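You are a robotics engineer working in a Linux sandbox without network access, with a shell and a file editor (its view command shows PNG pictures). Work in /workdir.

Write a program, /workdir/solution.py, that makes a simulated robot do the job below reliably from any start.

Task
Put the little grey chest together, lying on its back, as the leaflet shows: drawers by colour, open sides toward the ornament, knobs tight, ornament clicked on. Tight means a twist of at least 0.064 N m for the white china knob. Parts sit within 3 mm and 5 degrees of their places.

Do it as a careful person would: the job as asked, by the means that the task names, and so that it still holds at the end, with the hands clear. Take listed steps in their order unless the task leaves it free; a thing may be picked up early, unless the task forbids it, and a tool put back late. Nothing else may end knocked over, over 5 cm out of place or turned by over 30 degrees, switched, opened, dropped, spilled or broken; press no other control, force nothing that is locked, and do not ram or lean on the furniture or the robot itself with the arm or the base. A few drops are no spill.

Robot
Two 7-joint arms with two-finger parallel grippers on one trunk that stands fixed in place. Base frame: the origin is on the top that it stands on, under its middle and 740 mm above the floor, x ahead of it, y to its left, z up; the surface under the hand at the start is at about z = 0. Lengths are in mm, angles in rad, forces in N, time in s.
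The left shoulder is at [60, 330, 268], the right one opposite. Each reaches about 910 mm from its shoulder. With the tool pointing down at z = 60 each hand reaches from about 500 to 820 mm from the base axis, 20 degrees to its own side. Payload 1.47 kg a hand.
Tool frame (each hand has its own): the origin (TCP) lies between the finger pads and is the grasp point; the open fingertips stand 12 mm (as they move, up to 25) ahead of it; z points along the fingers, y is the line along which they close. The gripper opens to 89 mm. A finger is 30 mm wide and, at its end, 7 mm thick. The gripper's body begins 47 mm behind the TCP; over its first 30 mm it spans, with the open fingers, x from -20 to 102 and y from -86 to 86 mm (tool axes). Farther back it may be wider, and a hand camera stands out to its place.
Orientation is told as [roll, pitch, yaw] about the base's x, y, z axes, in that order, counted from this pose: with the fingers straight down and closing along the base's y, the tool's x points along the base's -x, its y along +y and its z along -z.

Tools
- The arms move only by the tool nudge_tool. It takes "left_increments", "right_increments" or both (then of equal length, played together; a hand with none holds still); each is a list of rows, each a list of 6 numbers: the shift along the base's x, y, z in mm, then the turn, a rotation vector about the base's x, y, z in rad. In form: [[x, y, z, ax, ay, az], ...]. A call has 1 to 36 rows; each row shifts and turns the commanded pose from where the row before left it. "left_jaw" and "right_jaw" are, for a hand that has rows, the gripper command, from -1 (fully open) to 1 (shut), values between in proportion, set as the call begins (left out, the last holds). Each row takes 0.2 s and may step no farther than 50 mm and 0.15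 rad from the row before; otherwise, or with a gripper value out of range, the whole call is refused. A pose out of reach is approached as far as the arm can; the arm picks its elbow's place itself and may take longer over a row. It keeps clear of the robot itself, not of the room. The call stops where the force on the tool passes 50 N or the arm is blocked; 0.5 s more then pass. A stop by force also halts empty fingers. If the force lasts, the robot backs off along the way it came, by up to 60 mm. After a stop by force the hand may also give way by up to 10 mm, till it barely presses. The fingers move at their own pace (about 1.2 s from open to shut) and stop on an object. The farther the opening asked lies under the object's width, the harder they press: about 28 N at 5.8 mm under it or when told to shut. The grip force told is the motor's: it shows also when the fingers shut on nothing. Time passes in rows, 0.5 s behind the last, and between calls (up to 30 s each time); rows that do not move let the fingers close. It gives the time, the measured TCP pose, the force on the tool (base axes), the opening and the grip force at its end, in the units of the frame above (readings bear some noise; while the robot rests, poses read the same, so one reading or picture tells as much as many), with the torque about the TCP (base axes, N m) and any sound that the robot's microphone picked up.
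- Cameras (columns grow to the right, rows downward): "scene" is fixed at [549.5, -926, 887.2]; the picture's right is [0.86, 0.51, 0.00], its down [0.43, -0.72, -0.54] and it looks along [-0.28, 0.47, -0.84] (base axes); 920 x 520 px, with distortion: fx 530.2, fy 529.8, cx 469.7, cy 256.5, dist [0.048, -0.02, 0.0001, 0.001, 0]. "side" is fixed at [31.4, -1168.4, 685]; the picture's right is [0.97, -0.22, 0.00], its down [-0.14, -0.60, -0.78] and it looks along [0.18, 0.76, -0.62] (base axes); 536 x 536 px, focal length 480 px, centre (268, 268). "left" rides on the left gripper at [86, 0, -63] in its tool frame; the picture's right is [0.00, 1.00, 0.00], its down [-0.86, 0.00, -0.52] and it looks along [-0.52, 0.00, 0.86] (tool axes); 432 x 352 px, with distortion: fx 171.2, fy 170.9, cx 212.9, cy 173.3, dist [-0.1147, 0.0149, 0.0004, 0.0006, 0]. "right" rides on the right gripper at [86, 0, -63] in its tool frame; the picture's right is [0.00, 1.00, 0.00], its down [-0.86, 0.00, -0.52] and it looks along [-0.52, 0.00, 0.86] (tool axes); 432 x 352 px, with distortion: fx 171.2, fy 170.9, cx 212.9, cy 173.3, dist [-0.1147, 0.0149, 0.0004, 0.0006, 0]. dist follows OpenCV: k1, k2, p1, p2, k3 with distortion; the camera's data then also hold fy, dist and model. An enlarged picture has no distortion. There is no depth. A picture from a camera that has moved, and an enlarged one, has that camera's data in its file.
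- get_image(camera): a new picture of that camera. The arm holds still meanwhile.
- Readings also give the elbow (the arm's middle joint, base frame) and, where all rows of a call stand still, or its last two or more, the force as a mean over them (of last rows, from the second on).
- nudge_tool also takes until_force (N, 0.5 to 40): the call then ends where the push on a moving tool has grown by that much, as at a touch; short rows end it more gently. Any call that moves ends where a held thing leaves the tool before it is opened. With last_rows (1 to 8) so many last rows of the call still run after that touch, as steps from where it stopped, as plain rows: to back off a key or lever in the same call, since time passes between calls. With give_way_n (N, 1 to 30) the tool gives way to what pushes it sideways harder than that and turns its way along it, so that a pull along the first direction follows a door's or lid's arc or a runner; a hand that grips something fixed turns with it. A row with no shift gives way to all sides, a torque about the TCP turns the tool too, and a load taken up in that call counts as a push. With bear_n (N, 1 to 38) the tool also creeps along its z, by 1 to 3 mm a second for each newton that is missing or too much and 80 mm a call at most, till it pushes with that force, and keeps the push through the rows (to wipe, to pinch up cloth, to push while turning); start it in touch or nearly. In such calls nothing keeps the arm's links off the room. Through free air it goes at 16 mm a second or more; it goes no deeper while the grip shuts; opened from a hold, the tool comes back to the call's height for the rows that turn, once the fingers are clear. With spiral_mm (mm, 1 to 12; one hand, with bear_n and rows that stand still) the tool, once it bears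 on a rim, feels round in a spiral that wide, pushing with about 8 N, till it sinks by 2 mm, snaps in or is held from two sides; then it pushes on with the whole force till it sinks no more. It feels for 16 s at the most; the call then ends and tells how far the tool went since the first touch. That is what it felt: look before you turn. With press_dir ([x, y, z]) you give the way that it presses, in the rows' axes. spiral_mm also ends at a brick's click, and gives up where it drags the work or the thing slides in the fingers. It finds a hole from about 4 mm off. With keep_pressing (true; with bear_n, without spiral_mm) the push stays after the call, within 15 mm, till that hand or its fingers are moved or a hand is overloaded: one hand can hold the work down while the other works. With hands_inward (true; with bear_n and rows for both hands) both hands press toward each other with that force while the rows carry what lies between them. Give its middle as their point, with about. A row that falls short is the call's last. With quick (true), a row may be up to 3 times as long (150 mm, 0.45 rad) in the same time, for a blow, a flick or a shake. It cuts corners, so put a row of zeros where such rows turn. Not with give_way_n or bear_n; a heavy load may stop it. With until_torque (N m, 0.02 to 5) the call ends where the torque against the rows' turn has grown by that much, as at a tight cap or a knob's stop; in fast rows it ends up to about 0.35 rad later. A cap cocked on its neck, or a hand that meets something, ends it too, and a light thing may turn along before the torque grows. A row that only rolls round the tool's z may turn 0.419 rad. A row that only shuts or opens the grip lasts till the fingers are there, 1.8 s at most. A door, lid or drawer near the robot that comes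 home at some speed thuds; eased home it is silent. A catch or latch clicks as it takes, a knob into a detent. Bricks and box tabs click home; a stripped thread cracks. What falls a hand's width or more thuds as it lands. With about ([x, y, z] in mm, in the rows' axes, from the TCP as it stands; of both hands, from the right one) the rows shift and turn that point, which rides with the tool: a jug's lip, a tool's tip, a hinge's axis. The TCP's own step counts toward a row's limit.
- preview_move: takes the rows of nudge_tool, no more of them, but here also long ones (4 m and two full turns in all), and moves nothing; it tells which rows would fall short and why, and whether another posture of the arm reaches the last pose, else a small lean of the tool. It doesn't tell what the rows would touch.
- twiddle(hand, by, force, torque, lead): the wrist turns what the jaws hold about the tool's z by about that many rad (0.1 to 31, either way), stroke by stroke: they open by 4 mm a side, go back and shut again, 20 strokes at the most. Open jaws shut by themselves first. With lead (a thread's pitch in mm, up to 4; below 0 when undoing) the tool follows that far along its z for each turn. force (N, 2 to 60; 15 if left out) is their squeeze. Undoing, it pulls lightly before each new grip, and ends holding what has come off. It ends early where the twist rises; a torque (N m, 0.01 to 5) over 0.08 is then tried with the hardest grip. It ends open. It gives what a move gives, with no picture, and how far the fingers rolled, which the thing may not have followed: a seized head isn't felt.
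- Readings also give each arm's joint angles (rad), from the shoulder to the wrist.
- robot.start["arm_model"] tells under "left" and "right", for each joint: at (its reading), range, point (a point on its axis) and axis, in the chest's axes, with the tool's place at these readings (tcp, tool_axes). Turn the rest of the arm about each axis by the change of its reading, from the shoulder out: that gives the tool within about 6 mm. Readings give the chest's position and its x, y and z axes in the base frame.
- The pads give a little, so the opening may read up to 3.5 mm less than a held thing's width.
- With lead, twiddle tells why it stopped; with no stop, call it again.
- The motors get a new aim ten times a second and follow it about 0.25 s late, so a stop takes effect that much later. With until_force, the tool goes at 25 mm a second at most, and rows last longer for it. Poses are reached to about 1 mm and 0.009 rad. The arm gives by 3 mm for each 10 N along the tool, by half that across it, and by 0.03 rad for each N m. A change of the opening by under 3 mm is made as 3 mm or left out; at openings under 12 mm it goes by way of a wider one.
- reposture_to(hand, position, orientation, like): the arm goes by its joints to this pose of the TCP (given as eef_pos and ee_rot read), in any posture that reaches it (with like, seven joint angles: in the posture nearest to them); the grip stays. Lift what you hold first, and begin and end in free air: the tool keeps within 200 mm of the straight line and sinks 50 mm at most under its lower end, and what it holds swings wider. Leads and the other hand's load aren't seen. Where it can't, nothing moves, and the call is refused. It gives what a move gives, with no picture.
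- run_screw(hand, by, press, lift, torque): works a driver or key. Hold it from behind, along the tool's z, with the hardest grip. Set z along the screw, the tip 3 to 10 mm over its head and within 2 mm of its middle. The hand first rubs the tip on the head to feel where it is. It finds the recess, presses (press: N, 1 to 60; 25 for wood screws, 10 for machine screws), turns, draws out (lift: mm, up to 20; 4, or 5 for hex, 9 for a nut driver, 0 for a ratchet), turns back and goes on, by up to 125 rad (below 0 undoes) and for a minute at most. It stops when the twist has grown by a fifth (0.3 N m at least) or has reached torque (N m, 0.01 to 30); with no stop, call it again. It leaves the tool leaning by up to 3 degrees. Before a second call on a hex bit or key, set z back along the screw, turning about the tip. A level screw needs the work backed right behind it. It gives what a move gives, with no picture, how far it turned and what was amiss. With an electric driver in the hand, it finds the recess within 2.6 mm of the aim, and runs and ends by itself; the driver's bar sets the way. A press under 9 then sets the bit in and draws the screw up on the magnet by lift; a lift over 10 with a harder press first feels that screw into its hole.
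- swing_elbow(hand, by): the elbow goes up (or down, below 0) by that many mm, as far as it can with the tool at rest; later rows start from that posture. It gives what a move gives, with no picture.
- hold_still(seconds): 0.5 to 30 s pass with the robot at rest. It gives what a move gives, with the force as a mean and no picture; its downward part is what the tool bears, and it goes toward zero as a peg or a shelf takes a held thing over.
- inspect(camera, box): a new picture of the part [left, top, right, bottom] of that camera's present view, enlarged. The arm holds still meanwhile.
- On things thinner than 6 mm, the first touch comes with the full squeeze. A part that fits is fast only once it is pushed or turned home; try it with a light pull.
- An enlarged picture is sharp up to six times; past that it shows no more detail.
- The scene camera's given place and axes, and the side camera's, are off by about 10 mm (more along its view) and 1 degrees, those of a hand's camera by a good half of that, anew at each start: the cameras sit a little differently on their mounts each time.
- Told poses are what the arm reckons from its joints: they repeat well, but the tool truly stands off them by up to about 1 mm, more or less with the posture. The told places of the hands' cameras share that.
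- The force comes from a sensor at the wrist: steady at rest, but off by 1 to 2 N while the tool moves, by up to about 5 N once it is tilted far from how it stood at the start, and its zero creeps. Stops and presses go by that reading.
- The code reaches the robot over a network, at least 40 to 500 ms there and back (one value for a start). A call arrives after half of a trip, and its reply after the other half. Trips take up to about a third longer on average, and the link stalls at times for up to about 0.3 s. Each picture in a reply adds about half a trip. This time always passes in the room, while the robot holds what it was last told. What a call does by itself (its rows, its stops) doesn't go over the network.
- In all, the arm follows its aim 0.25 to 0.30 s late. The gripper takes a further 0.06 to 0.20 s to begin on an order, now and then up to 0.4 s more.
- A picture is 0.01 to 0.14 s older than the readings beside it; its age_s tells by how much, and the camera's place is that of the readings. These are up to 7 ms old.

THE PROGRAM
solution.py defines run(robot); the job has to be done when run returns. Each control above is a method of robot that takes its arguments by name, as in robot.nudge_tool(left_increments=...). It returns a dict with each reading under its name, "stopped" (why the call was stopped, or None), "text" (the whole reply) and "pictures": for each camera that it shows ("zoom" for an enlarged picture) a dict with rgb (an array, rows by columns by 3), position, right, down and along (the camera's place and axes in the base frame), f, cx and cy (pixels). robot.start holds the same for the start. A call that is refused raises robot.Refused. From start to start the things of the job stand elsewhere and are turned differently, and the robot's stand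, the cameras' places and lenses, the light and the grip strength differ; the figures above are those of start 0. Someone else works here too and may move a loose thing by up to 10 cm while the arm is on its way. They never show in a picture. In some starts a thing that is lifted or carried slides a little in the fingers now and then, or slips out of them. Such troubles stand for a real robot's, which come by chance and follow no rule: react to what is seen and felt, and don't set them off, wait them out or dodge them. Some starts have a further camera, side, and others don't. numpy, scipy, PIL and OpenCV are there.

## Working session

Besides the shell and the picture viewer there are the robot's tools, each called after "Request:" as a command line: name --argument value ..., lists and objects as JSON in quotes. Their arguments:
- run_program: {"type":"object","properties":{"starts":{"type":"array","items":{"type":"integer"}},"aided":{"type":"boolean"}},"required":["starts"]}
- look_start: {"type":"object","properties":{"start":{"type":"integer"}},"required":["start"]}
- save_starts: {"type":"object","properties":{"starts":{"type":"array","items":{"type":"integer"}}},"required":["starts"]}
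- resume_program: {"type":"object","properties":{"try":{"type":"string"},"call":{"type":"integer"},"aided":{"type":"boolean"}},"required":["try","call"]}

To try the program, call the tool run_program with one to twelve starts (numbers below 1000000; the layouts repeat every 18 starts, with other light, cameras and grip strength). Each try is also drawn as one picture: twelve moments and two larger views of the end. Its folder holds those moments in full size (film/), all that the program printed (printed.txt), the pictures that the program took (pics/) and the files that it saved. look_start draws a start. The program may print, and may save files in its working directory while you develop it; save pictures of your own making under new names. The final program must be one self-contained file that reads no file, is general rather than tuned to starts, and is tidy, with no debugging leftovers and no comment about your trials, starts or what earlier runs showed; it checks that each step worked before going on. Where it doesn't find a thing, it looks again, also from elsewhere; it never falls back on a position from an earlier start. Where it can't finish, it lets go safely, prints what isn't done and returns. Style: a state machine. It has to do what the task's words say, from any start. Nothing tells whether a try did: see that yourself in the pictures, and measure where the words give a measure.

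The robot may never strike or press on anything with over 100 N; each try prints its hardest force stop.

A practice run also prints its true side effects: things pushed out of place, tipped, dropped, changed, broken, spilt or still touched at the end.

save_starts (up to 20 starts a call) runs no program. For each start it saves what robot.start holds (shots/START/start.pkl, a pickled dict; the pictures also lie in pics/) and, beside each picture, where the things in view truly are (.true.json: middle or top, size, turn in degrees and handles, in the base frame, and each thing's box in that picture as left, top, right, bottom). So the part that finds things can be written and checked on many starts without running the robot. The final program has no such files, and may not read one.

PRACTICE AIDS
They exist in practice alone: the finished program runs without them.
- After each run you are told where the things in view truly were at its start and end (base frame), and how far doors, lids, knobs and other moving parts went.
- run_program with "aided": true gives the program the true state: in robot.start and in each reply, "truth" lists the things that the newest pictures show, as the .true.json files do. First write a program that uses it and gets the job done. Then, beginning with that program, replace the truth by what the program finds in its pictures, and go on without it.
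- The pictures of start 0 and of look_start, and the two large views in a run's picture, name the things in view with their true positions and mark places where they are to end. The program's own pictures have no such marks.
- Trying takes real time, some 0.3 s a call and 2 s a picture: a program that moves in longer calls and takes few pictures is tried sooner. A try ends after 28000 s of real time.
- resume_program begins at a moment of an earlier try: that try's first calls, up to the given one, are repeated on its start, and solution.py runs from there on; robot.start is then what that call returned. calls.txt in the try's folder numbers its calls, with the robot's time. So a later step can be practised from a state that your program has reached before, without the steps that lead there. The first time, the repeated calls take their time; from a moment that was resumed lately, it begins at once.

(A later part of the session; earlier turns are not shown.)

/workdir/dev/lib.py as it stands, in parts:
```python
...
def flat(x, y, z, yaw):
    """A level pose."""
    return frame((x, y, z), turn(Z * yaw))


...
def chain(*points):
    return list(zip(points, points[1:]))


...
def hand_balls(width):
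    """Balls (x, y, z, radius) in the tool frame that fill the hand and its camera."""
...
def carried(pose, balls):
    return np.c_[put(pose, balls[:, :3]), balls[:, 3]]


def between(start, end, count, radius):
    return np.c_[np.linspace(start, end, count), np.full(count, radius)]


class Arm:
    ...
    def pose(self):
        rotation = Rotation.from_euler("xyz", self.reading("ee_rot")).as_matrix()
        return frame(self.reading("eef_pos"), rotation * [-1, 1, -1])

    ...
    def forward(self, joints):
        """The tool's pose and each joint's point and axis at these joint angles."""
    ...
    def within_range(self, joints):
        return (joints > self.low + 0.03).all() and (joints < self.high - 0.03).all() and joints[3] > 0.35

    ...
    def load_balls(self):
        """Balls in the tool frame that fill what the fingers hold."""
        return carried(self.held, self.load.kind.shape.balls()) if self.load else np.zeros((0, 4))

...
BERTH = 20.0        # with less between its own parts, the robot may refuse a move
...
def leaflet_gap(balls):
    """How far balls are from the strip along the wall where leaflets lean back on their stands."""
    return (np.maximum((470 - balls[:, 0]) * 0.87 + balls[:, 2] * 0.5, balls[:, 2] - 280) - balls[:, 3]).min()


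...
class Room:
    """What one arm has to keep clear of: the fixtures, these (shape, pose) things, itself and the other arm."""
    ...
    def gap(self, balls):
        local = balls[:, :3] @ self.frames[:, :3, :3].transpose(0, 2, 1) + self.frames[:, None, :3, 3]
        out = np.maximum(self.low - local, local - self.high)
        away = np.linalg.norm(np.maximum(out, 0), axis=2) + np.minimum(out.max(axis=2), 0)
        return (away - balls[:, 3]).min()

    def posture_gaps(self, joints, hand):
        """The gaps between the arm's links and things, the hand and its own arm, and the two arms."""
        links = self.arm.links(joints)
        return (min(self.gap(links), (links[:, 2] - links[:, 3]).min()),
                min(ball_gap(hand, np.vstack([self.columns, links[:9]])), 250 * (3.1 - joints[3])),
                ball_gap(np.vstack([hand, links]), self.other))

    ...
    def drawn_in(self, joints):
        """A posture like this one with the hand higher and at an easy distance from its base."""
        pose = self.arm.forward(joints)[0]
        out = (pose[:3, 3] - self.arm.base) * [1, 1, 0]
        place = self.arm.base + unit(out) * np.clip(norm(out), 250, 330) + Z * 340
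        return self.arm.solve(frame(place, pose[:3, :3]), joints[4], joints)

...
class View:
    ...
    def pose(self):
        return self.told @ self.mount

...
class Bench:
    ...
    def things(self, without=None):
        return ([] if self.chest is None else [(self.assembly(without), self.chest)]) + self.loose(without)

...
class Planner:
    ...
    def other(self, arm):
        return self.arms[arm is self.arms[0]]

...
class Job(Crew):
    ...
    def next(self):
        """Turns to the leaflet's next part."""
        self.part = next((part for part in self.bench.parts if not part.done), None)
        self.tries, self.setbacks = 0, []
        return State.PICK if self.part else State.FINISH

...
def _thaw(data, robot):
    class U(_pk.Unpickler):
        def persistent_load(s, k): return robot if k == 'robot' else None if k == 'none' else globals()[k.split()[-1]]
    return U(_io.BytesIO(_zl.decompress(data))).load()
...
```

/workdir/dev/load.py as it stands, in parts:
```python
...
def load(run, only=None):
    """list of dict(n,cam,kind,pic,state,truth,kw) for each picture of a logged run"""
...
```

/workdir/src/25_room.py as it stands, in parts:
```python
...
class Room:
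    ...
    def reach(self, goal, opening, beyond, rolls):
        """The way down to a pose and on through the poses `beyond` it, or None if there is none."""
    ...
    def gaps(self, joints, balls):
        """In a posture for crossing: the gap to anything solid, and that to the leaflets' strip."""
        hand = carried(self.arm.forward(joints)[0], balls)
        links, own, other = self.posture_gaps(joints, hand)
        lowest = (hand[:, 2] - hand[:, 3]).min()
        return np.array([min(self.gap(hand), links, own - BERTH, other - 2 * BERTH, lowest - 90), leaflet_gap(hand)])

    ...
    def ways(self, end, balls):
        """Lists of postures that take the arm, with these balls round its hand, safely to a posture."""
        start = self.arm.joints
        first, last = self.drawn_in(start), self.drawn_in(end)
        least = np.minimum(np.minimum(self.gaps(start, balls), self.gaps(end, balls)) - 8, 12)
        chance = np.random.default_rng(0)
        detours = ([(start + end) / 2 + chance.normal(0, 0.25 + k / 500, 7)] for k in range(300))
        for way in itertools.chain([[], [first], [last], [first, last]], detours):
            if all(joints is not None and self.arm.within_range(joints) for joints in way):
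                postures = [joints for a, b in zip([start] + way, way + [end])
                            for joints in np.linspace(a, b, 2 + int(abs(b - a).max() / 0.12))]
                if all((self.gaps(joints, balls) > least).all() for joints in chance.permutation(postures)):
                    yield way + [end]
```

```bash
cd /workdir && cat src/60_job.py; cat dev/build.py; cat dev/ed.py; cat dev/st.py
```

```text
# ---------------------------------------------------------------- the job

# By how much the aim is shifted, in the seat's axes, at each try to enter it.
TRIES = [(0, 0), (0, 0), (0, 0.8), (0, -0.8), (0.9, 0), (-0.9, 0), (0.7, 0.7), (-0.7, -0.7), (0.7, -0.7), (-0.7, 0.7)]
TIGHT = 0.12        # N m, well over the 0.064 that is asked
THREAD = 1.0        # the pitch of the knobs' studs
PATIENCE = 12       # setbacks with one part before the job is given up


class State(Enum):
    SURVEY = auto()
    NEXT = auto()
    PICK = auto()
    CARRY = auto()
    AIM = auto()
    INSERT = auto()
    TIGHTEN = auto()
    CLICK = auto()
    CHECK = auto()
    SET_ASIDE = auto()
    RECOVER = auto()
    FIND_PART = auto()
    FIND_CHEST = auto()
    REROUTE = auto()
    PULL_OUT = auto()
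    FINISH = auto()
    STOP = auto()


class Job(Crew):
    """The state machine: each state is the method of its name and returns the next state."""

    def __init__(self, robot):
        super().__init__(robot)
        self.part = self.errand = self.arm = None
        self.seat = None        # the part's seat as last sighted from the working hand
        self.tries = 0          # to enter that seat
        self.setbacks = []      # with this part, each with the state in which it came

    def run(self, state=State.SURVEY):
        while state is not State.STOP:
            snapshot(self, state)  #DEV
            try:
                state = getattr(self, state.name.lower())()
            except (Setback, self.robot.Refused) as trouble:
                print(f"{state.name}: {trouble}")
                note(f"!!! {state.name}: {trouble}")  #DEV
                self.setbacks.append((state, type(trouble)))
                state = State.RECOVER
        missing = [part.name for part in self.bench.parts if not part.done]
        print("Not done: " + ", ".join(missing) if missing else "The chest is put together.")

    # ---- getting to know the bench

    def survey(self):
        """Looks over the bench, fits the cameras to the chest and finds the parts."""
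        for arm in self.arms:
            x, y, _ = arm.pose[:3, 3]
            arm.move(frame((min(x, 400), y, 340), arm.pose[:3, :3]), 40)
        for arm in sorted(self.arms, key=lambda arm: arm.side * arm.pose[1, 3]):
            self.park(arm)
        views = {arm: list(filter(None, [self.look_from(arm, pose) for pose in self.stations(arm)]))
                 for arm in self.arms}
        everything = sum(views.values(), [])
        if not self.bench.find_chest(everything):
            raise Setback("the chest is not in sight")
        nearer, farther = sorted(self.arms, key=lambda arm: norm(arm.base - self.bench.chest[:3, 3]))
        self.calibrate(nearer, views[nearer], STANDING * [1, 1, 0.3, 0.3, 0.3, 1])
        self.calibrate(farther, views[farther], np.array([0.6, 0.6, 0.5, 0.002, 0.002, 0.003]))
        plans = {}
        for part in self.bench.parts:
            self.bench.find(part, everything, TABLE, part.kind.all_rests()[:1], plans)
        self.bench.map_free_spots(everything)
        return State.NEXT

    def calibrate(self, arm, survey_views, slack):
        """Finds how a camera truly sits on its hand, from pictures of the chest taken all round it."""
        views = list(self.look_round(arm, put(self.bench.chest, Z * RIM), (0, 1.5, 3.0, -1.5)))
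        views += [view for view in survey_views if view.sees(put(self.bench.chest, CHEST.corners)).sum() >= 6]
        result = fit(views, CHEST, self.bench.chest, slack, calibrate=True)
        note("   mount", arm.name, len(views), round(result.support, 2), result.mount[:3, 3].round(2), (1e3 * turn_of(result.mount[:3, :3])).round(1), result.pose[:3, 3].round(2))  #DEV
        if result.support < 0.6:
            raise Setback(f"the {arm.name} camera's pictures of the chest do not agree")
        arm.mount = result.mount
        self.bench.chest = slid(self.bench.chest, result.pose)
        for view in survey_views:
            view.mount = arm.mount

    def next(self):
        """Turns to the leaflet's next part."""
        self.part = next((part for part in self.bench.parts if not part.done), None)
        self.tries, self.setbacks = 0, []
        return State.PICK if self.part else State.FINISH

    # ---- taking a part

    def pick(self):
        """Looks at the part from close by, closes the fingers on it and lifts it."""
        part, shape = self.part, self.part.kind.shape
        if part.pose is None:
            return State.FIND_PART
        errand = self.errand = self.planner.errand(part)
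        arm = self.arm = errand.pick.arm
        note("   errand", arm.name, errand.pick.joints.round(2), round(errand.pick.merit), round(errand.place.merit), errand.aside is not None, part.pose[:3, 3].round())  #DEV
        self.rise(arm)
        arm.set_opening(errand.hold.opening)
        self.come_near(errand.pick)
        planned, views = part.pose, [self.look(arm)]
        seen = self.bench.best_fit(part, views, planned, STANDING * [1, 1, 0.3, 1, 1, 1])
        note("   seen", round(seen.support, 2), seen.count, difference(seen.pose, planned).round(3))  #DEV
        if seen.support > 0.7:
            part.pose = seen.pose
        elif not self.bench.find(part, views, region_round(planned, 190),
                                 [shifted(planned, put(planned, shape.middle) * [-1, -1, 0])]):
            raise Lost(f"the {part.name} is not where it was")
        views += self.look_closely(arm, put(part.pose, shape.surround(10)))
        part.pose = slid(part.pose, fit(views, shape, part.pose, FIRM, self.bench.things(part)).pose)
        part.pose = part.kind.nearest_twin(part.pose, planned)
        if apart(part.pose, planned, 60) > 18:
            raise Setback(f"the {part.name} lies otherwise than it did")
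        with self.following(errand.pick):
            arm.go(part.pose @ errand.grip @ frame(-Z * 32), 12, until_force=15)
            self.grasp(part.pose @ errand.grip)
        self.rise(arm)
        return State.CARRY if errand.aside is None else State.SET_ASIDE

    def grasp(self, goal):
        """Goes the last bit to a pose and closes the fingers on the part."""
        arm, part, hold = self.arm, self.part, self.errand.hold
        arm.go(goal, 4, until_force=6)
        arm.set_opening(0)
        note("   grip", arm.width, (inverse(goal) @ arm.pose)[:3, 3].round(2), arm.reading("force"))  #DEV
        if abs(arm.width - hold.width) > 3:
            width = arm.width
            arm.set_opening(hold.opening if width > 2 else 0)
            raise Lost(f"the fingers closed to {width:.0f} mm, not on the {part.name}")
        held = inverse(self.errand.grip)
        arm.held = shifted(held, (put(inverse(arm.pose) @ part.pose, hold.centre) - put(held, hold.centre)) * [1, 0, 1])
        arm.load, arm.gripped = part, arm.width

    def set_aside(self):
        """Puts the part down on a free spot, to be taken again."""
        arm, errand = self.arm, self.errand
        self.come_near(errand.place)
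        self.measure_grip([self.look(arm)], 6)
        goal = errand.aside @ inverse(arm.held)
        if arm.move(shifted(goal, 10 * Z), 6, until_force=8):
            arm.move(shifted(goal, -3 * Z), 0.7, until_force=4)
        note("   aside", (inverse(goal) @ arm.pose)[:3, 3].round(2), arm.reading("force"), errand.aside[:3, 3].round())  #DEV
        self.part.pose, arm.load = errand.aside, None
        arm.set_opening(errand.hold.opening)
        return State.PICK

    # ---- putting it in

    def carry(self):
        """Brings the part over the chest and makes sure that the chest is still there."""
        self.come_near(self.errand.place)
        self.sight_chest([self.look(self.arm)], STANDING * [1, 1, 0.5, 0.5, 0.5, 0.4])
        self.seat = self.bench.chest @ self.part.seat
        return State.AIM

    def sight_chest(self, views, slack):
        """Fits the chest with what is in it to these views, and returns its pose as they show it."""
        bench, held = self.bench, (self.part.kind.shape, self.arm.pose @ self.arm.held)
        chest = fit(views, bench.assembly(), bench.chest, slack, [held] + bench.loose(self.part))
        note("   chest", round(chest.support, 2), chest.count, difference(chest.pose, bench.chest).round(3))  #DEV
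        doubted_before = any(trouble is ChestLost for _, trouble in self.setbacks)
        if chest.support < (0.45 if doubted_before else 0.62):
            raise ChestLost("the chest is not where it was")
        bench.chest = slid(bench.chest, chest.pose)
        return chest.pose

    def entry_pose(self):
        """The tool's pose at which the held part meets its seat."""
        return at_entry(self.part, self.seat, self.errand.twin) @ inverse(self.arm.held)

    def aim(self):
        """Holds the part over its seat and measures both in the same pictures."""
        arm, kind = self.arm, self.part.kind
        for _ in range(3):
            known = self.measure_grip([self.look(arm)], 6)
            if lean_of(self.entry_pose()) > 0.3:
                raise Setback(f"the {self.part.name} has swung round in the fingers")
            arm.go(shifted(self.entry_pose(), Z * (kind.hover + 6 * (not known))), 12, until_force=10)
            views = [self.look(arm)]
            mouth = put(self.seat, kind.shape.corners) * [1, 1, 0] + Z * kind.entry
            views += self.look_closely(arm, np.vstack([put(arm.pose @ arm.held, kind.shape.surround(14)), mouth]))
            known = self.measure_grip(views, 3)
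            self.measure_seat(views)
            if known and apart(shifted(self.entry_pose(), Z * kind.hover), arm.pose, 70) < 4:
                return State.INSERT
        raise Setback(f"the {self.part.name} cannot be made out in the fingers")

    def measure_grip(self, views, slide):
        """Finds how the part sits in the fingers, where it may have slid by about so many mm; tells whether it did."""
        arm, shape = self.arm, self.part.kind.shape
        pads = arm.pose @ frame(Z * (fingertips_ahead(arm.width) - 6))
        firm = fit(views, shape, arm.pose @ arm.held, np.array([2.1, 2.1, 0.3, 0.001, 0.002, 0.004]), hinge=pads)
        slack = np.array([slide, 0.5, slide, 0.001, min(0.04, shape.high[0] / 500), 0.004])
        loose = max((fit(views, shape, pads @ frame(rotation=turn(Y * swing)) @ inverse(pads) @ firm.pose, slack,
                         hinge=pads) for swing in (0, -0.1, 0.1)), key=lambda one: one.support)
        margin = -0.03 if apart(loose.pose, firm.pose, 60) > 2.2 or self.tries % 3 == 2 else 0.08
        best = loose if loose.support > firm.support + margin else firm
        note("   held", "LOOSE" if best is loose else "firm", round(firm.support, 2), round(loose.support, 2), best.count, difference(inverse(arm.pose) @ firm.pose, inverse(self.errand.grip)).round(3), difference(inverse(arm.pose) @ loose.pose, inverse(self.errand.grip)).round(3))  #DEV
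        if best.support > 0.35:
            arm.held = inverse(arm.pose) @ best.pose
        return best.support > 0.35

    def measure_seat(self, views):
        """Finds the part's seat: for a knob, the stud of its drawer."""
        arm, chest = self.arm, self.sight_chest(views, FIRM)
        seat = chest @ self.part.seat
        if self.part.kind is KNOBS:
            drawer = fit(views, DRAWER, seat @ frame(Z * (FLOOR - FRONT)), np.array([0.8, 0.8, 0.2, 0.001, 0.001, 0.015]),
                         [(KNOB, arm.pose @ arm.held), (self.bench.assembly(), chest)])
            note("   drawer", round(drawer.support, 2), drawer.count, difference(drawer.pose @ frame(Z * 70), seat).round(3))  #DEV
            seat[:3, 3] = put(drawer.pose, Z * (FRONT - FLOOR))
        self.seat = flat(*seat[:3, 3], yaw_of(seat))

    def insert(self):
        """Lowers the part into its seat and lets go; where it catches, it is lifted and aimed anew."""
        arm, part, kind = self.arm, self.part, self.part.kind
        entry = shifted(self.entry_pose(), self.seat[:3, :2] @ TRIES[self.tries % len(TRIES)])
        top, free_torque = entry[2, 3], arm.reading("ft_torque")
        tips = put(entry, [(x, 0, fingertips_ahead(arm.width)) for x in (-15, 15)])[:, 2].min()
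        way = min(tips - (self.seat[2, 3] - part.seat[2, 3]) - kind.floor, kind.entry - part.seat[2, 3] + 2)
        arm.settle(shifted(entry, 2.5 * Z), put(arm.held, kind.shape.corners[::2]), 0.5)
        note("   aimed", self.foot_error(), arm.reading("force"), arm.reading("ft_torque"))  #DEV
        entered = arm.sink_to(top - min(way, 4), 0.6, until_force=3)
        entered = entered and norm((arm.reading("ft_torque") - free_torque)[:2]) < 0.1
        note("   first", entered, self.foot_error(), arm.reading("force"), arm.reading("ft_torque"))  #DEV
        if entered and way > 4:
            arm.sink_to(top - way, 2, until_force=min(8, 280 / kind.shape.high[0]))
            note("   down", self.foot_error(), arm.reading("force"), arm.reading("ft_torque"), bool(arm.reply["stopped"]))  #DEV
        if kind is KNOBS and top - arm.pose[2, 3] < kind.home:
            arm.rows([np.zeros(6)] * 2, bear_n=8, spiral_mm=3)
            note("   spiral", self.foot_error(), arm.reply["stopped"])  #DEV
        if top - arm.pose[2, 3] < kind.home or not (entered or kind is KNOBS):
            arm.sink_to(top + kind.hover, 5)
            self.tries += 1
            if self.tries % 7 == 0:
                raise Setback(f"the {part.name} does not go in")
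            return State.AIM
        if arm.pose[2, 3] < top - way - 0.7:
            arm.sink_to(top - way, 2)
        part.seated, part.pose, arm.load = True, arm.pose @ arm.held, None
        if kind is not KNOBS:
            arm.set_opening(self.errand.hold.width + 10)
        return self.fastening()

    def foot_error(self):  #DEV
        e = inverse(at_entry(self.part, self.seat, self.errand.twin)) @ self.arm.pose @ self.arm.held  #DEV
        return np.r_[e[:3, 3], 1e3 * turn_of(e[:3, :3])].round(1)  #DEV
  #DEV
    def fastening(self):
        """The state that follows once the part has been let go in its seat."""
        return {KNOBS: State.TIGHTEN, ORNAMENTS: State.CLICK}.get(self.part.kind, State.CHECK)

    def tighten(self):
        """Screws the knob down till the wrist feels it tight."""
        arm, slide = self.arm, self.arm.held[2, 3] - inverse(self.errand.grip)[2, 3]
        for angle in (2, 12, 12, 12, 12, 12):
            reply = arm.call("twiddle", hand=arm.name, by=angle, lead=THREAD, torque=TIGHT)
            note("   twiddle", self.foot_error(), reply.get("fingers rolled"), reply.get("strokes"), reply["stopped"])  #DEV
            if "rose to the torque" in (reply["stopped"] or ""):
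                return State.CHECK
            height = max(arm.aim[2, 3] - slide, KNOBS.floor + fingertips_ahead(0))
            arm.go(pointing_down([*self.seat[:2, 3], height], yaw_of(self.errand.place.goal)), 4, until_force=15)
            arm.held, slide = inverse(self.errand.grip), 0
        raise Setback(f"the {self.part.name} does not come tight")

    def press(self, force=None):
        """Touches the part's top with the fingertips, then pushes with this force, if any.

        Returns how far the top stood above its place, and what the robot reported meanwhile.
        """
        arm, part = self.arm, self.part
        x, opening = part.kind.press
        level = part.seat[2, 3] + part.kind.shape.high[2] + fingertips_ahead(opening)
        clear = max(put(part.pose, part.kind.shape.corners)[:, 2].max() + fingertips_ahead(0), level) + 6
        arm.sink_to(max(clear, arm.aim[2, 3]), 10)
        arm.go(pointing_down(put(self.seat, x * X) * [1, 1, 0] + clear * Z, yaw_of(arm.aim)), 10, until_force=15)
        arm.set_opening(opening)
        arm.sink_to(level - 6, 1.5, until_force=4)
        proud, report = arm.pose[2, 3] - level, arm.reply["text"]
        part.pose = self.seat @ flat(0, 0, max(proud, 0), self.errand.twin)
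        if force:
            report += arm.rows([np.zeros(6)] * 10, bear_n=force)["text"]
        note("   press", force, round(proud, 2), round(arm.pose[2, 3] - level, 2), arm.reading("force"), [l for l in report.split("\n") if "heard" in l])  #DEV
        return proud, report

    def click(self):
        """Presses the ornament onto its pegs till it snaps."""
        if not any("snap" in self.press(force)[1] for force in (33, 38)):
            raise Setback("the ornament did not click")
        return State.CHECK

    def check(self):
        """Feels whether the part's top is where it belongs, and pushes it home if it stands proud."""
        part, proud = self.part, self.press()[0]
        if proud > 2 and part.kind is not KNOBS:
            self.press(15)
            proud = self.press()[0]
        if proud > 2:
            raise Setback(f"the {part.name} stands {proud:.0f} mm too high")
        if proud < -4:
            part.seated = False
            raise Lost(f"the {part.name} is not in its seat")
        part.done = True
        return State.NEXT

    # ---- when something goes wrong

    def recover(self):
        """Chooses what to do about the last setback."""
        part, (state, trouble) = self.part, self.setbacks[-1]
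        if state is State.FINISH:
            return State.STOP
        if len(self.setbacks) > (PATIENCE if part else 3):
            return State.FINISH
        if part is None:
            return State.SURVEY
        if issubclass(trouble, ChestLost):
            return State.FIND_CHEST
        if self.arm and self.arm.load:
            return State.REROUTE
        if part.seated:
            return State.PULL_OUT if state is not State.PULL_OUT else self.fastening()
        if issubclass(trouble, Lost) and state in (State.AIM, State.INSERT) and part.kind is not KNOBS:
            part.seated = True      # it may have dropped into its seat
            return self.fastening()
        return State.FIND_PART if issubclass(trouble, Lost) else State.PICK

    def find_part(self):
        """Looks for the part round where it was last seen, then farther afield, and at last from close by."""
        part, bench = self.part, self.bench
        last, part.pose = bench.chest if part.pose is None else part.pose, None
        for views, region in self.sweep(last):
            if bench.find(part, views, region, part.kind.all_rests()):
                found, close = part.pose, []
                note("   found", found[:3, 3].round(), found[2, :3].round(2))  #DEV
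                arm = min(self.arms, key=lambda arm: abs(norm(arm.base - found[:3, 3]) - 350))
                for view in self.look_round(arm, put(found, part.kind.shape.middle), (0, 1.5)):
                    close += [view] + self.look_closely(arm, put(found, part.kind.shape.surround(30)))
                if not close or bench.find(part, close, region_round(found, 200), part.kind.all_rests()):
                    note("   found", part.pose[:3, 3].round(), part.pose[2, :3].round(2))  #DEV
                    return State.PICK
                part.pose = None
        raise Lost(f"the {part.name} is not in sight")

    def find_chest(self):
        """Looks for the chest round where it was last seen, then farther afield."""
        self.rise(self.arm)
        if not any(self.bench.find_chest(*sight) for sight in self.sweep(self.bench.chest)):
            raise ChestLost("the chest is not in sight")
        return State.REROUTE

    def reroute(self):
        """Finds another way for the held part: to its seat, or to the bench to be taken anew."""
        part, errand, (state, _) = self.part, self.errand, self.setbacks[-1]
        if not self.arm.load:
            return State.PICK
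        up = Z if errand.aside is None else errand.aside[2, :3]
        ways = [lambda: self.planner.to_seat(part, errand)] if errand.aside is None else []
        ways.insert(0 if state is State.INSERT or len(self.setbacks) % 3 == 0 else 1,
                    lambda: self.planner.to_bench(part, errand, part.kind.shape.lying(up)))
        self.errand = next(filter(None, (way() for way in ways)), errand)
        return State.CARRY if self.errand.aside is None else State.SET_ASIDE

    def pull_out(self):
        """Takes a part that has not gone home out of its seat again."""
        arm, part, kind = self.arm, self.part, self.part.kind
        if self.press()[0] < -4:
            part.seated = False
            raise Lost(f"the {part.name} is not in its seat")
        goal = part.pose @ self.errand.grip
        arm.sink_to(arm.pose[2, 3] + 8, 4)
        arm.set_opening(self.errand.hold.width + 10)
        arm.go(shifted(goal, Z * (arm.aim[2, 3] - goal[2, 3])), 6, until_force=15)
        goal[2, 3] = max(goal[2, 3], kind.floor + fingertips_ahead(self.errand.hold.width))
        if kind is KNOBS:
            arm.go(goal, 4, until_force=6)
            for _ in range(2):
                if arm.call("twiddle", hand=arm.name, by=-22, lead=-THREAD)["stopped"]:
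                    break
            goal, part.pose = arm.aim, arm.aim @ inverse(self.errand.grip)
        self.grasp(goal)
        if not arm.sink_to(self.entry_pose()[2, 3] + kind.hover, 3, until_force=12):
            arm.load = None
            arm.set_opening(self.errand.hold.width + 10)
            raise Setback(f"the {part.name} holds fast")
        part.seated = False
        self.tries += 1
        return State.AIM

    def finish(self):
        """Puts down whatever is still held and takes the hands away."""
        arm, part = self.arm, self.part
        if arm and arm.load:
            with suppress(Setback, self.robot.Refused):
                self.errand = self.planner.to_bench(part, self.errand, part.kind.shape.lying(Z))
                if self.errand:
                    self.set_aside()
        if arm and arm.load:
            arm.load = None
            arm.sink_to(0, 4, until_force=4)
            arm.set_opening(arm.width + 10)
            arm.sink_to(TRAVEL, 20)
        for arm in self.arms:
            self.park(arm)
        return State.STOP


def run(robot):
    Job(robot).run()
"""build.py dev|lib|final [extra.py ...] [RUN:call:STATE]"""
import sys,glob,pickle,base64
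parts=sorted(glob.glob('/workdir/src/*.py'))
mode=sys.argv[1] if len(sys.argv)>1 else 'dev'
txt=''.join(open(p).read() for p in parts)
wrap=open('/workdir/dev/wrap.py').read()
open('/workdir/dev/lib.py','w').write(txt+wrap+'\ndef note(*a):\n    if NOTES: print(*a)\nNOTES=False\n')
for extra in sys.argv[2:]:
    if ':' in extra:
        run,call,state=extra.split(':'); data=pickle.load(open(f'/workdir/runs/{run}/snaps.pkl','rb'))[int(call),state]
        txt+=f'\nRESUME=({call},{state!r},{base64.b64encode(data).decode()!r})\n'
    else: txt+='\n'+open(extra).read()
if mode=='dev': txt+=wrap
elif mode!='lib': txt=''.join(l for l in txt.splitlines(True) if not l.rstrip().endswith('#DEV'))
compile(txt,'solution.py','exec')
if mode!='lib': open('/workdir/solution.py','w').write(txt)
print(len(txt.splitlines()),'lines')
def sub(p,*pairs):
    p='/workdir/src/'+p; s=open(p).read()
    for a,b in zip(pairs[::2],pairs[1::2]):
        assert s.count(a)==1,(p,a,s.count(a)); s=s.replace(a,b)
    open(p,'w').write(s)
def between(p,a,b,new):
    p='/workdir/src/'+p; s=open(p).read(); i=s.index(a); j=s.index(b,i) if b else len(s)
    open(p,'w').write(s[:i]+new+s[j:])
import sys,re,glob,collections
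for f in sorted(glob.glob(f'/workdir/runs/{sys.argv[1]}*/notes.txt')):
    part='';tries=collections.Counter(); out=[]
    for l in open(f):
        m=re.match(r'\[(\d+)s.*\] (\w+) (.*)',l)
        if m:
            part=m[3]; st=m[2]
            if st=='INSERT': tries[part]+=1
        elif len(sys.argv)>2 and re.search(sys.argv[2],l) and (len(sys.argv)<4 or re.search(sys.argv[3],part)): out.append('   '+part.replace("drawer's ",'')[:14].ljust(14)+re.sub(r'\s+',' ',l)[:170].replace('0.','.'))
    print(f.split('/')[-2],' '.join(str(v) for v in tries.values())); print('\n'.join(out)) if out else 0
```

```bash
cd /workdir && cat runs/0[12]*/notes.txt | grep twiddle | sed -E 's/.*\] +[-0-9.None]+ +[-0-9.None]+ //' | sed -E 's/[0-9.]+/N/g' | sort | uniq -c | sort -rn | head; grep -n -B14 -A12 'finds no way' runs/020_start37/notes.txt | cut -c1-200 | head -90; cat dev/t24.py; cat dev/t23.py; ls /tmp/K.pkl /tmp/aims.pkl; cat dev/wrap.py
```

```text
     73 None
     24 the twist at the wrist rose to the torque asked for
      1 the arm has no room for the strokes
226-   first False [ 0.1 -0.  -3.3  0.6  1.1  0.1] [-0.2  0.3  0.2] [ 0.   -0.01  0.01]
227-[770s n431 c431 r862] TIGHTEN green drawer's knob
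228-   twiddle [    1.4     1.7    -3.7   -15.5     7.7 -2001.1] 2.007 2 None
229-   twiddle [    0.2     0.7    -4.6     4.5     1.6 -2576.2] 12.008 5 None
230-   twiddle [    1.5     1.7    -5.5     5.2    -1.3 -2580.2] 12.008 5 None
231-   twiddle [    0.4     1.     -5.6    -7.2    -2.5 -1414.2] 11.327 6 the twist at the wrist rose to the torque asked for
232-[925s n438 c438 r1049] CHECK green drawer's knob
233-   press None -0.14 -0.14 [-0.2  0.1  0.8] []
234-[931s n442 c442 r1057] NEXT green drawer's knob
235-[931s n442 c442 r1057] PICK yellow drawer's knob
236-   errand right [-2.95 -1.33 -1.2   1.91 -0.9   1.79  1.75] 24 24 True [ 47. 109.   0.]
237-   seen 0.94 18 [-1.422 -0.574  0.     0.     0.    -0.004]
238-   grip 23.7 [ 0.54 -0.39 -0.06] [-0.3  0.6  0.5]
239-[970s n460 c460 r1102] SET_ASIDE yellow drawer's knob
240:!!! SET_ASIDE: the right arm finds no way across
241-[970s n460 c460 r1105] RECOVER yellow drawer's knob
242-[970s n460 c460 r1105] REROUTE yellow drawer's knob
243-[970s n460 c460 r1106] SET_ASIDE yellow drawer's knob
244:!!! SET_ASIDE: the right arm finds no way across
245-[970s n460 c460 r1109] RECOVER yellow drawer's knob
246-[970s n460 c460 r1109] REROUTE yellow drawer's knob
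247-[970s n460 c460 r1110] SET_ASIDE yellow drawer's knob
248:!!! SET_ASIDE: the right arm finds no way across
249-[970s n460 c460 r1113] RECOVER yellow drawer's knob
250-[970s n460 c460 r1113] REROUTE yellow drawer's knob
251-[970s n460 c460 r1114] SET_ASIDE yellow drawer's knob
252:!!! SET_ASIDE: the right arm finds no way across
253-[970s n460 c460 r1117] RECOVER yellow drawer's knob
254-[970s n460 c460 r1117] REROUTE yellow drawer's knob
255-[970s n460 c460 r1118] SET_ASIDE yellow drawer's knob
256:!!! SET_ASIDE: the right arm finds no way across
257-[970s n460 c460 r1123] RECOVER yellow drawer's knob
258-[970s n460 c460 r1123] REROUTE yellow drawer's knob
259-[970s n460 c460 r1124] SET_ASIDE yellow drawer's knob
260-   held LOOSE 0.9 0.95 23 [ 0.196  0.617  0.081 -0.     0.     0.   ] [ 0.424  0.549  1.392  0.     0.091 -0.   ]
261-   aside [ 0.97 -0.51  0.66] [-0.9  0.8  0.8] [ 310. -100.    0.]
262-[1020s n471 c471 r1181] PICK yellow drawer's knob
263-   errand left [ 1.04  0.08  0.    1.91  0.    1.15 -0.27] 28 28 False [ 310. -100.    0.]
264-   seen 0.95 19 [-1.862 -1.842  0.     0.     0.     0.011]
265-   grip 23.7 [ 0.34 -0.44  0.37] [-0.1  0.2  0.1]
266-[1056s n489 c489 r1212] CARRY yellow drawer's knob
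267-   chest 0.9 444 [ 0.434  0.926 -0.85  -0.    -0.    -0.005]
268-[1061s n493 c493 r1219] AIM yellow drawer's knob
from t23 import *
RUNS=['020_start40','020_start48','020_start37','020_start39']
def picks(runs,word):
    for run in runs:
        S=list(states(run))
        for (st,name,p1,p2,J,es),nx in zip(S,S[1:]):
            if st=='PICK' and word in name and nx[0] in('CARRY','SET_ASIDE'):
                J=nx[4](); es=es(); arm=J['arm']; part=J['part']
                tt=min([t for t in alltruth(es) if word in t['name']],key=lambda t:np.hypot(*(np.array(t['centre'][:2])-part.pose[:2,3])))
                yield run,name,J,es,[mkview(e,arm.mount) for e in es],tt
if __name__=='__main__':
  ims=[];K=[]
  for run,name,J,es,V,tt in picks(RUNS,'knob'):
    p=J['part'].pose; print(run[-2:],name,(p[:2,3]-tt['centre'][:2]).round(1),lean_of(J['errand'].pick.goal)); K.append((run[-2:],V,p,tt['centre']))
    if len(ims)<20: ims.append(draw(V[1],[(KNOB,p)],1,crop=True))
  pickle.dump(K,open('/tmp/K.pkl','wb'))
  tile(ims,5,'../v/a.png',(340,280))
from util import *
import re
np.set_printoptions(suppress=True,linewidth=200,precision=2)
def states(run):
    snaps=pickle.load(open(f'/workdir/runs/{run}/snaps.pkl','rb'))
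    L=re.findall(r'\[\d+s n(\d+) c(\d+) r\d+\] (\w+) ?(.*)',open(f'/workdir/runs/{run}/notes.txt').read())
    for i,((n,c,st,name),(n2,*_)) in enumerate(zip(L,L[1:])):
        yield st,name,L[i-1][2],L[i-2][2],(lambda c=c,st=st:lib._thaw(snaps[int(c),st],None)),(lambda n=n,n2=n2:load('/workdir/runs/'+run,lambda e:int(n)<e['n']<=int(n2)))
def orn(a,b,h): return Shape(boxes=[((-a,-b,0),(a,b,h))],lines=prism([(0,0),(a,0),(a,h),(0,h)],b))
if __name__=='__main__':
  G=[]
  for run in ['020_start48','020_start37','020_start39']:
    k=0
    for st,name,p1,p2,J,es in states(run):
        if name=='ornament' and st=='AIM' and p1=='CARRY' and p2=='PICK' and k<3:
            k+=1; J=J(); es=es(); arm=J['arm']; e=[e for e in es if e['kind']=='zoom'][0]
            T=toolpose(e['state'],arm.name); G.append((run[-2:],[mkview(e,arm.mount)],T,arm.held))
  pickle.dump(G,open('/tmp/G.pkl','wb'))
  for dims in ((49.75,10.7,11),(50,11,11),(50,11,12),(50,10.8,12),(50,11,13)):
    S=orn(*dims); print(dims)
    for r,V,T,held in G:
        hinge=T@frame(Z*(fingertips_ahead(22)-6))
        f=fit(V,S,T@held,np.array([2.1,2.1,.05,.001,.001,.004]),hinge=hinge); v=V[0]
        E=Edges(v,v.pose,S,f.pose,(),f.pose); o,c=E.nearest(1.5); p,t=outline(v,v.pose,S,f.pose,()); near=np.sign((inverse(f.pose)@v.pose)[0,3])
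        def m(mask,ax): 
            mask=mask&(c>.3); return np.median((o/E.by_pose[:,ax]*np.sign(p[:,ax]))[mask]) if mask.sum()>1 else np.nan
        ends=abs(t[:,1])>.9; side=(abs(t[:,0])>.9)&(p[:,2]>5)
        g=fit(V,S,f.pose,np.array([3,.5,3,.001,.002,.004]),hinge=hinge)
        with np.errstate(all='ignore'): print('  ',r,np.array([m(ends&(p[:,0]*near>0)&(p[:,2]<1),0),m(ends&(p[:,0]*near>0)&(p[:,2]>1),0),m(ends&(p[:,0]*near<0),0),(m(side&(p[:,0]*near>0)&(p[:,1]>0),1)+m(side&(p[:,0]*near>0)&(p[:,1]<0),1))/2,(m(side&(p[:,0]*near<0)&(p[:,1]>0),1)+m(side&(p[:,0]*near<0)&(p[:,1]<0),1))/2]),round(f.support,2),difference(inverse(T)@f.pose,held)[:3],difference(inverse(T)@g.pose,held)[:3],round(g.support,2))
/tmp/K.pkl
/tmp/aims.pkl


# ---- dev only: call log ----
import json as _json, time as _time, traceback as _tb, pickle as _pk, io as _io, base64 as _b64, zlib as _zl
np.set_printoptions(suppress=True, linewidth=250, precision=3, legacy='1.25') if np.__version__ >= '2' else np.set_printoptions(suppress=True, linewidth=250, precision=3)
class _Logged:
    def __init__(s, robot):
        s._r = robot; s.start = robot.start; s.Refused = robot.Refused; s._f = open('log.jsonl', 'w'); s._n = 0; s._ok = 0; s.clock = robot.start['clock']
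        s._t0 = _time.time(); s.truth = robot.start.get('truth'); s._put('start', {}, robot.start, 0); s._notes = open('notes.txt', 'w'); s._snaps = {}
    def _put(s, name, kw, r, dt):
        d = {k: v for k, v in r.items() if k not in ('pictures',)}
        d['pictures'] = {c: {k: v for k, v in p.items() if k != 'rgb'} for c, p in (r.get('pictures') or {}).items()}
        if r.get('truth'): s.truth = r['truth']
        s.clock = r.get('clock', s.clock)
        s._f.write(_json.dumps(dict(n=s._n, name=name, kw=kw, reply=d, dt=round(dt, 2), t=round(_time.time() - s._t0, 1)), default=lambda o: o.tolist() if hasattr(o, 'tolist') else str(o)) + '\n'); s._f.flush()
    def __getattr__(s, name):
        def call(**kw):
            t = _time.time(); s._n += 1
            try: r = getattr(s._r, name)(**kw)
            except s.Refused as e:
                s._put(name, kw, {'refused': str(e)}, _time.time() - t); raise
            s._ok += 1; s._put(name, kw, r, _time.time() - t); return r
        return call
def note(*a): print(*a, file=LOG._notes, flush=True)
def _consts(): return {k: v for k, v in globals().items() if isinstance(v, (Kind, Shape))}
def _freeze(job):
    names = {id(v): k for k, v in _consts().items()}
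    class P(_pk.Pickler):
        def persistent_id(s, o):
            if id(o) in names: return names[id(o)]
            if o is job.robot: return 'robot'
            if isinstance(o, (View, BaseException)) or (isinstance(o, dict) and 'rgb' in o): return 'none'
            if isinstance(o, type) and globals().get(o.__name__) is o: return 'class ' + o.__name__
    f = _io.BytesIO(); P(f).dump(job.__dict__); return _zl.compress(f.getvalue())
def _thaw(data, robot):
    class U(_pk.Unpickler):
        def persistent_load(s, k): return robot if k == 'robot' else None if k == 'none' else globals()[k.split()[-1]]
    return U(_io.BytesIO(_zl.decompress(data))).load()
def snapshot(job, state):
    note(f"[{LOG.clock:.0f}s n{LOG._n} c{LOG._ok} r{_time.time() - LOG._t0:.0f}] {state.name}", job.part.name if job.part else "")
    LOG._snaps[LOG._ok, state.name] = _freeze(job)
    _pk.dump(LOG._snaps, open('snaps.pkl', 'wb'))
_run = run
def run(robot):
    global LOG
    LOG = _Logged(robot)
    try:
        if 'RESUME' in globals():
            LOG._ok = RESUME[0]; job = Job(LOG); job.__dict__.update(_thaw(_b64.b64decode(RESUME[2]), LOG))
            for arm in job.arms: arm.reply = robot.start if 'left_eef_pos' in robot.start else arm.reply
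            globals().get('probe', lambda job, state: job.run(state))(job, State[RESUME[1]])
        else: _run(LOG)
    except Exception: print(_tb.format_exc()); note(_tb.format_exc())
    print('real time', round(_time.time() - LOG._t0), 'calls', LOG._n)
```

```bash
cd /workdir && grep -n -B8 -A14 'no room for the strokes' runs/020_start40/notes.txt | cut -c1-200; cat > dev/t30.py <<'EOF'
from t23 import *
snaps=pickle.load(open('/workdir/runs/020_start37/snaps.pkl','rb'))
J=lib._thaw(snaps[460,'SET_ASIDE'],None)
es=load('/workdir/runs/020_start37',lambda e:e['n']==460) if 0 else None
import json
for l in open('/workdir/runs/020_start37/log.jsonl'):
    e=json.loads(l)
    if e['n']<=460 and 'right_joint angles' in e['reply']: rep=e['reply']
for a in J['arms']: a.reply=rep
arm=J['arm']; other=J['planner'].other(arm); er=J['errand']
print(arm.joints, er.place.joints, arm.pose[:3,3], er.place.high[:3,3], other.joints, J['planner'].parked[other])
room=Room(arm,other,other.joints,J['bench'].things(arm.load))
balls=np.vstack([hand_balls(arm.width),arm.load_balls()])
def parts(j):
    hand=carried(arm.forward(j)[0],balls); l,o,ot=room.posture_gaps(j,hand)
    return np.array([room.gap(hand),l,o-BERTH,ot-2*BERTH,(hand[:,2]-hand[:,3]).min()-90,leaflet_gap(hand)])
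for j in np.linspace(arm.joints,er.place.joints,16): print(j,arm.forward(j)[0][:3,3].round(),parts(j).round())
print(room.drawn_in(arm.joints),room.drawn_in(er.place.joints))
J2=lib._thaw([v for k,v in snaps.items() if k==(471,'PICK')][0],None); print(J2['errand'].place.joints)
EOF
cd dev && python t30.py
```

```text
396-   held firm 0.93 0.92 94 [ 8.796 -0.224 -0.447 -0.     0.009  0.   ] [ 8.971 -0.225 -0.534  0.     0.017  0.   ]
397-   chest 0.8 1096 [-0.87   0.18   1.113  0.002 -0.     0.004]
398-   drawer 0.85 179 [ 0.056 -0.1   -0.009  0.     0.    -0.002]
399-[1856s n755 c755 r2011] INSERT blue drawer's knob
400-   aimed [ 0.3  0.3  2.5  0.8  1.3 -0.9] [ 0.1  0.5 -1.4] [-0.1   0.03  0.  ]
401-   first False [ 0.3  0.3 -3.1  1.8  3.1 -0.9] [ 0.5  1.1 -0.6] [-0.2   0.07 -0.01]
402-[1863s n758 c758 r2018] TIGHTEN blue drawer's knob
403-   twiddle [    5.6     0.9    -3.8     8.1    -6.8 -2000.9] 2.007 2 None
404:   twiddle [   2.8   -1.6   -4.1  -14.4    1.  2613.3] 3.351 7 the arm has no room for the strokes
405-!!! TIGHTEN: the right hand fell short: out of reach
406-[1914s n762 c762 r2082] RECOVER blue drawer's knob
407-[1914s n762 c762 r2082] PULL_OUT blue drawer's knob
408-   press None -5.74 -5.74 [-0.4  4.8 -0.5] []
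409-!!! PULL_OUT: the blue drawer's knob is not in its seat
410-[1920s n766 c766 r2093] RECOVER blue drawer's knob
411-[1920s n766 c766 r2093] FIND_PART blue drawer's knob
412-   refused 3 [ 0.7  -0.26 -0.31  2.27  3.05 -1.13  3.08] [ 0.76 -0.48 -0.15  2.31  1.52  0.18  0.37]
413-   refused 2 [ 0.72 -0.36 -0.23  2.28  2.3  -0.47  1.71] [ 0.76 -0.48 -0.15  2.31  1.52  0.18  0.37]
414-   refused 1 [ 0.76 -0.42 -0.2   2.3   1.86 -0.15  1.09] [ 0.76 -0.48 -0.15  2.31  1.52  0.18  0.37]
415-   find blue drawer's knob [(0.78, 0.6, 20, [0.0, 0.0, -1.0]), (0.64, 0.52, 16, [0.0, 0.0, 1.0]), (0.5, 0.5, 17, [1.0, 0.0, 0.1])]
416-   found [  69. -409.   25.] [ 0.  0. -1.]
417-   find blue drawer's knob [(0.65, 0.73, 19, [0.0, 0.0, -1.0]), (0.55, 0.71, 18, [0.0, 0.0, 1.0]), (0.43, 0.58, 18, [1.0, 0.0, 0.1])]
418-   found [ -29. -298.   25.] [ 0.  0. -1.]
[-2.94 -1.34 -1.19  1.9  -0.91  1.8   1.76] [ 0.49 -0.67  0.44  2.6   0.    1.04 -2.01] [ 83.3  99.8 240.1] [280.18 -92.01 240.  ] [-2.18  0.07 -0.12  1.66  0.01  1.41 -0.01] [-2.3   0.07 -0.    1.66  0.    1.41 -0.  ]
[-2.94 -1.34 -1.19  1.9  -0.91  1.8   1.76] [ 83. 100. 240.] [ 87. 175.  67.  39. 107. 377.]
[-2.71 -1.29 -1.08  1.95 -0.85  1.75  1.51] [-52.  74. 289.] [ 23.  61.  77.  26. 153. 551.]
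[-2.48 -1.25 -0.97  2.   -0.79  1.69  1.26] [-169.    1.  333.] [-25. -38. 226. 158. 197. 671.]
[-2.26 -1.21 -0.86  2.04 -0.73  1.64  1.  ] [-252. -109.  371.] [ 65. -21. 239. 248. 233. 769.]
[-2.03 -1.16 -0.75  2.09 -0.67  1.59  0.75] [-290. -240.  402.] [175.  50. 232. 249. 262. 832.]
[-1.8  -1.12 -0.65  2.14 -0.61  1.54  0.5 ] [-278. -374.  424.] [280.  70. 221. 222. 284. 834.]
[-1.57 -1.07 -0.54  2.18 -0.54  1.49  0.25] [-219. -494.  437.] [372.  45. 210. 213. 297. 784.]
[-1.34 -1.03 -0.43  2.23 -0.48  1.44 -0.  ] [-123. -582.  441.] [447.  13. 198. 228. 302. 694.]
[-1.11 -0.98 -0.32  2.27 -0.42  1.39 -0.25] [  -4. -629.  437.] [496.  23. 186. 261. 300. 593.]
[-0.88 -0.94 -0.21  2.32 -0.36  1.34 -0.51] [ 122. -628.  425.] [435.  59. 175. 306. 288. 474.]
[-0.65 -0.9  -0.1   2.37 -0.3   1.29 -0.76] [ 236. -583.  406.] [317. 106. 163. 357. 268. 355.]
[-0.42 -0.85  0.01  2.41 -0.24  1.24 -1.01] [ 323. -501.  380.] [250. 157. 152. 405. 242. 277.]
[-0.19 -0.81  0.12  2.46 -0.18  1.19 -1.26] [ 373. -395.  350.] [232. 198. 140. 414. 212. 214.]
[ 0.04 -0.76  0.22  2.51 -0.12  1.14 -1.51] [ 381. -282.  315.] [223. 198. 128. 422. 178. 191.]
[ 0.27 -0.72  0.33  2.55 -0.06  1.09 -1.76] [ 347. -176.  278.] [254. 198. 117. 353. 143. 201.]
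[ 0.49 -0.67  0.44  2.6   0.    1.04 -2.01] [280. -92. 240.] [176. 169. 105. 273. 107. 239.]
[-2.65 -1.71 -0.6   1.92 -0.91  2.37  2.27] [ 0.45 -0.7   0.41  2.33  0.    1.32 -2.09]
[ 0.49 -0.67  0.44  2.6   0.    1.04 -2.01]
```

```bash
cd /workdir && python - <<'EOF'
from dev.ed import *
sub('25_room.py','''        detours = ([(start + end) / 2 + chance.normal(0, 0.25 + k / 500, 7)] for k in range(300))
''','''        detours = ([start + chance.uniform(0.1, 0.9) * (end - start) + chance.normal(0, 0.25 + k / 2000, 7)]
                   for k in range(1500))
''')
EOF
python dev/build.py lib; cat >> dev/t30.py <<'EOF'
import time
pl=J['planner']; part=J['part']; n=0
for spot in J['bench'].free_spots[:40:4]:
  for yaw in (0,1.5,3,4.5):
    r=pl.reach(pl.room(arm,J['bench'].things(part)),flat(*spot,yaw)@er.grip,40)
    if r:
        t=time.time(); w=next(room.ways(r.joints,balls),None); print(spot,yaw,None if w is None else len(w),round(time.time()-t,1),end=' | ')
EOF
cd dev; python t30.py | tail -1
```

```text
1746 lines
[310. -10.   0.] 0 None 4.3 | [310. -10.   0.] 4.5 None 3.6 | [310. -70.   0.] 0 2 3.6 | [310. -70.   0.] 1.5 2 0.6 | [310. -70.   0.] 3 2 4.9 | [310. -70.   0.] 4.5 2 4.8 | [250. -70.   0.] 1.5 2 2.7 | [250. -70.   0.] 4.5 2 3.4 | [220. -70.   0.] 0 2 3.6 | [220. -70.   0.] 1.5 2 2.7 | [220. -70.   0.] 3 2 4.5 | [220. -70.   0.] 4.5 None 4.3 | [190. -40.   0.] 0 None 5.1 | [190. -40.   0.] 1.5 2 2.2 | [190. -40.   0.] 3 2 3.9 | [190. -40.   0.] 4.5 2 3.6 | [190. -70.   0.] 0 None 6.0 | [190. -70.   0.] 1.5 2 2.0 | [190. -70.   0.] 3 2 4.2 | [190. -70.   0.] 4.5 None 4.3 | [ 400. -130.    0.] 0 2 3.0 | [ 400. -130.    0.] 3 2 4.0 | [ 400. -130.    0.] 4.5 2 2.9 | 
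```

```bash
cd /workdir && python - <<'EOF'
from dev.ed import *
between('25_room.py','    def ways(self, end, balls):',None,'''    def ways(self, end, balls):
        """Lists of postures that take the arm, with these balls round its hand, safely to a posture."""
        start, chance = self.arm.joints, np.random.default_rng(0)
        least = np.minimum(np.minimum(self.gaps(start, balls), self.gaps(end, balls)) - 8, 12)

        def free(*way):
            if any(joints is None or not self.arm.within_range(joints) for joints in way[1:-1]):
                return False
            postures = [joints for a, b in chain(*way) for joints in np.linspace(a, b, 2 + int(abs(b - a).max() / 0.12))]
            return all((self.gaps(joints, balls) > least).all() for joints in chance.permutation(postures))

        first, last = self.drawn_in(start), self.drawn_in(end)
        yield from (way + [end] for way in ([], [first], [last], [first, last]) if free(start, *way, end))
        branches = [[start]]
        for count in range(1200):
            branch = branches[chance.integers(len(branches))] if count > 150 else branches[0]
            via = branch[-1] + chance.uniform(0, 0.8) * (end - branch[-1]) + chance.normal(0, 0.35, 7)
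            if free(branch[-1], via, via):
                branches += [branch + [via]] if len(branch) < 3 else []
                if free(via, end):
                    yield branch[1:] + [via, end]
''')
EOF
python dev/build.py lib; cd dev; python t30.py | tail -1
```

```text
1753 lines
[310. -10.   0.] 0 4 1.5 | [310. -10.   0.] 4.5 4 0.8 | [310. -70.   0.] 0 None 3.0 | [310. -70.   0.] 1.5 2 0.5 | [310. -70.   0.] 3 4 1.3 | [310. -70.   0.] 4.5 3 0.5 | [250. -70.   0.] 1.5 2 0.5 | [250. -70.   0.] 4.5 4 0.5 | [220. -70.   0.] 0 4 0.9 | [220. -70.   0.] 1.5 4 0.9 | [220. -70.   0.] 3 4 0.4 | [220. -70.   0.] 4.5 4 0.4 | [190. -40.   0.] 0 3 1.2 | [190. -40.   0.] 1.5 3 0.9 | [190. -40.   0.] 3 3 0.4 | [190. -40.   0.] 4.5 4 0.4 | [190. -70.   0.] 0 4 2.3 | [190. -70.   0.] 1.5 4 1.0 | [190. -70.   0.] 3 3 0.4 | [190. -70.   0.] 4.5 4 0.5 | [ 400. -130.    0.] 0 3 0.5 | [ 400. -130.    0.] 3 4 0.9 | [ 400. -130.    0.] 4.5 3 0.5 | 
```

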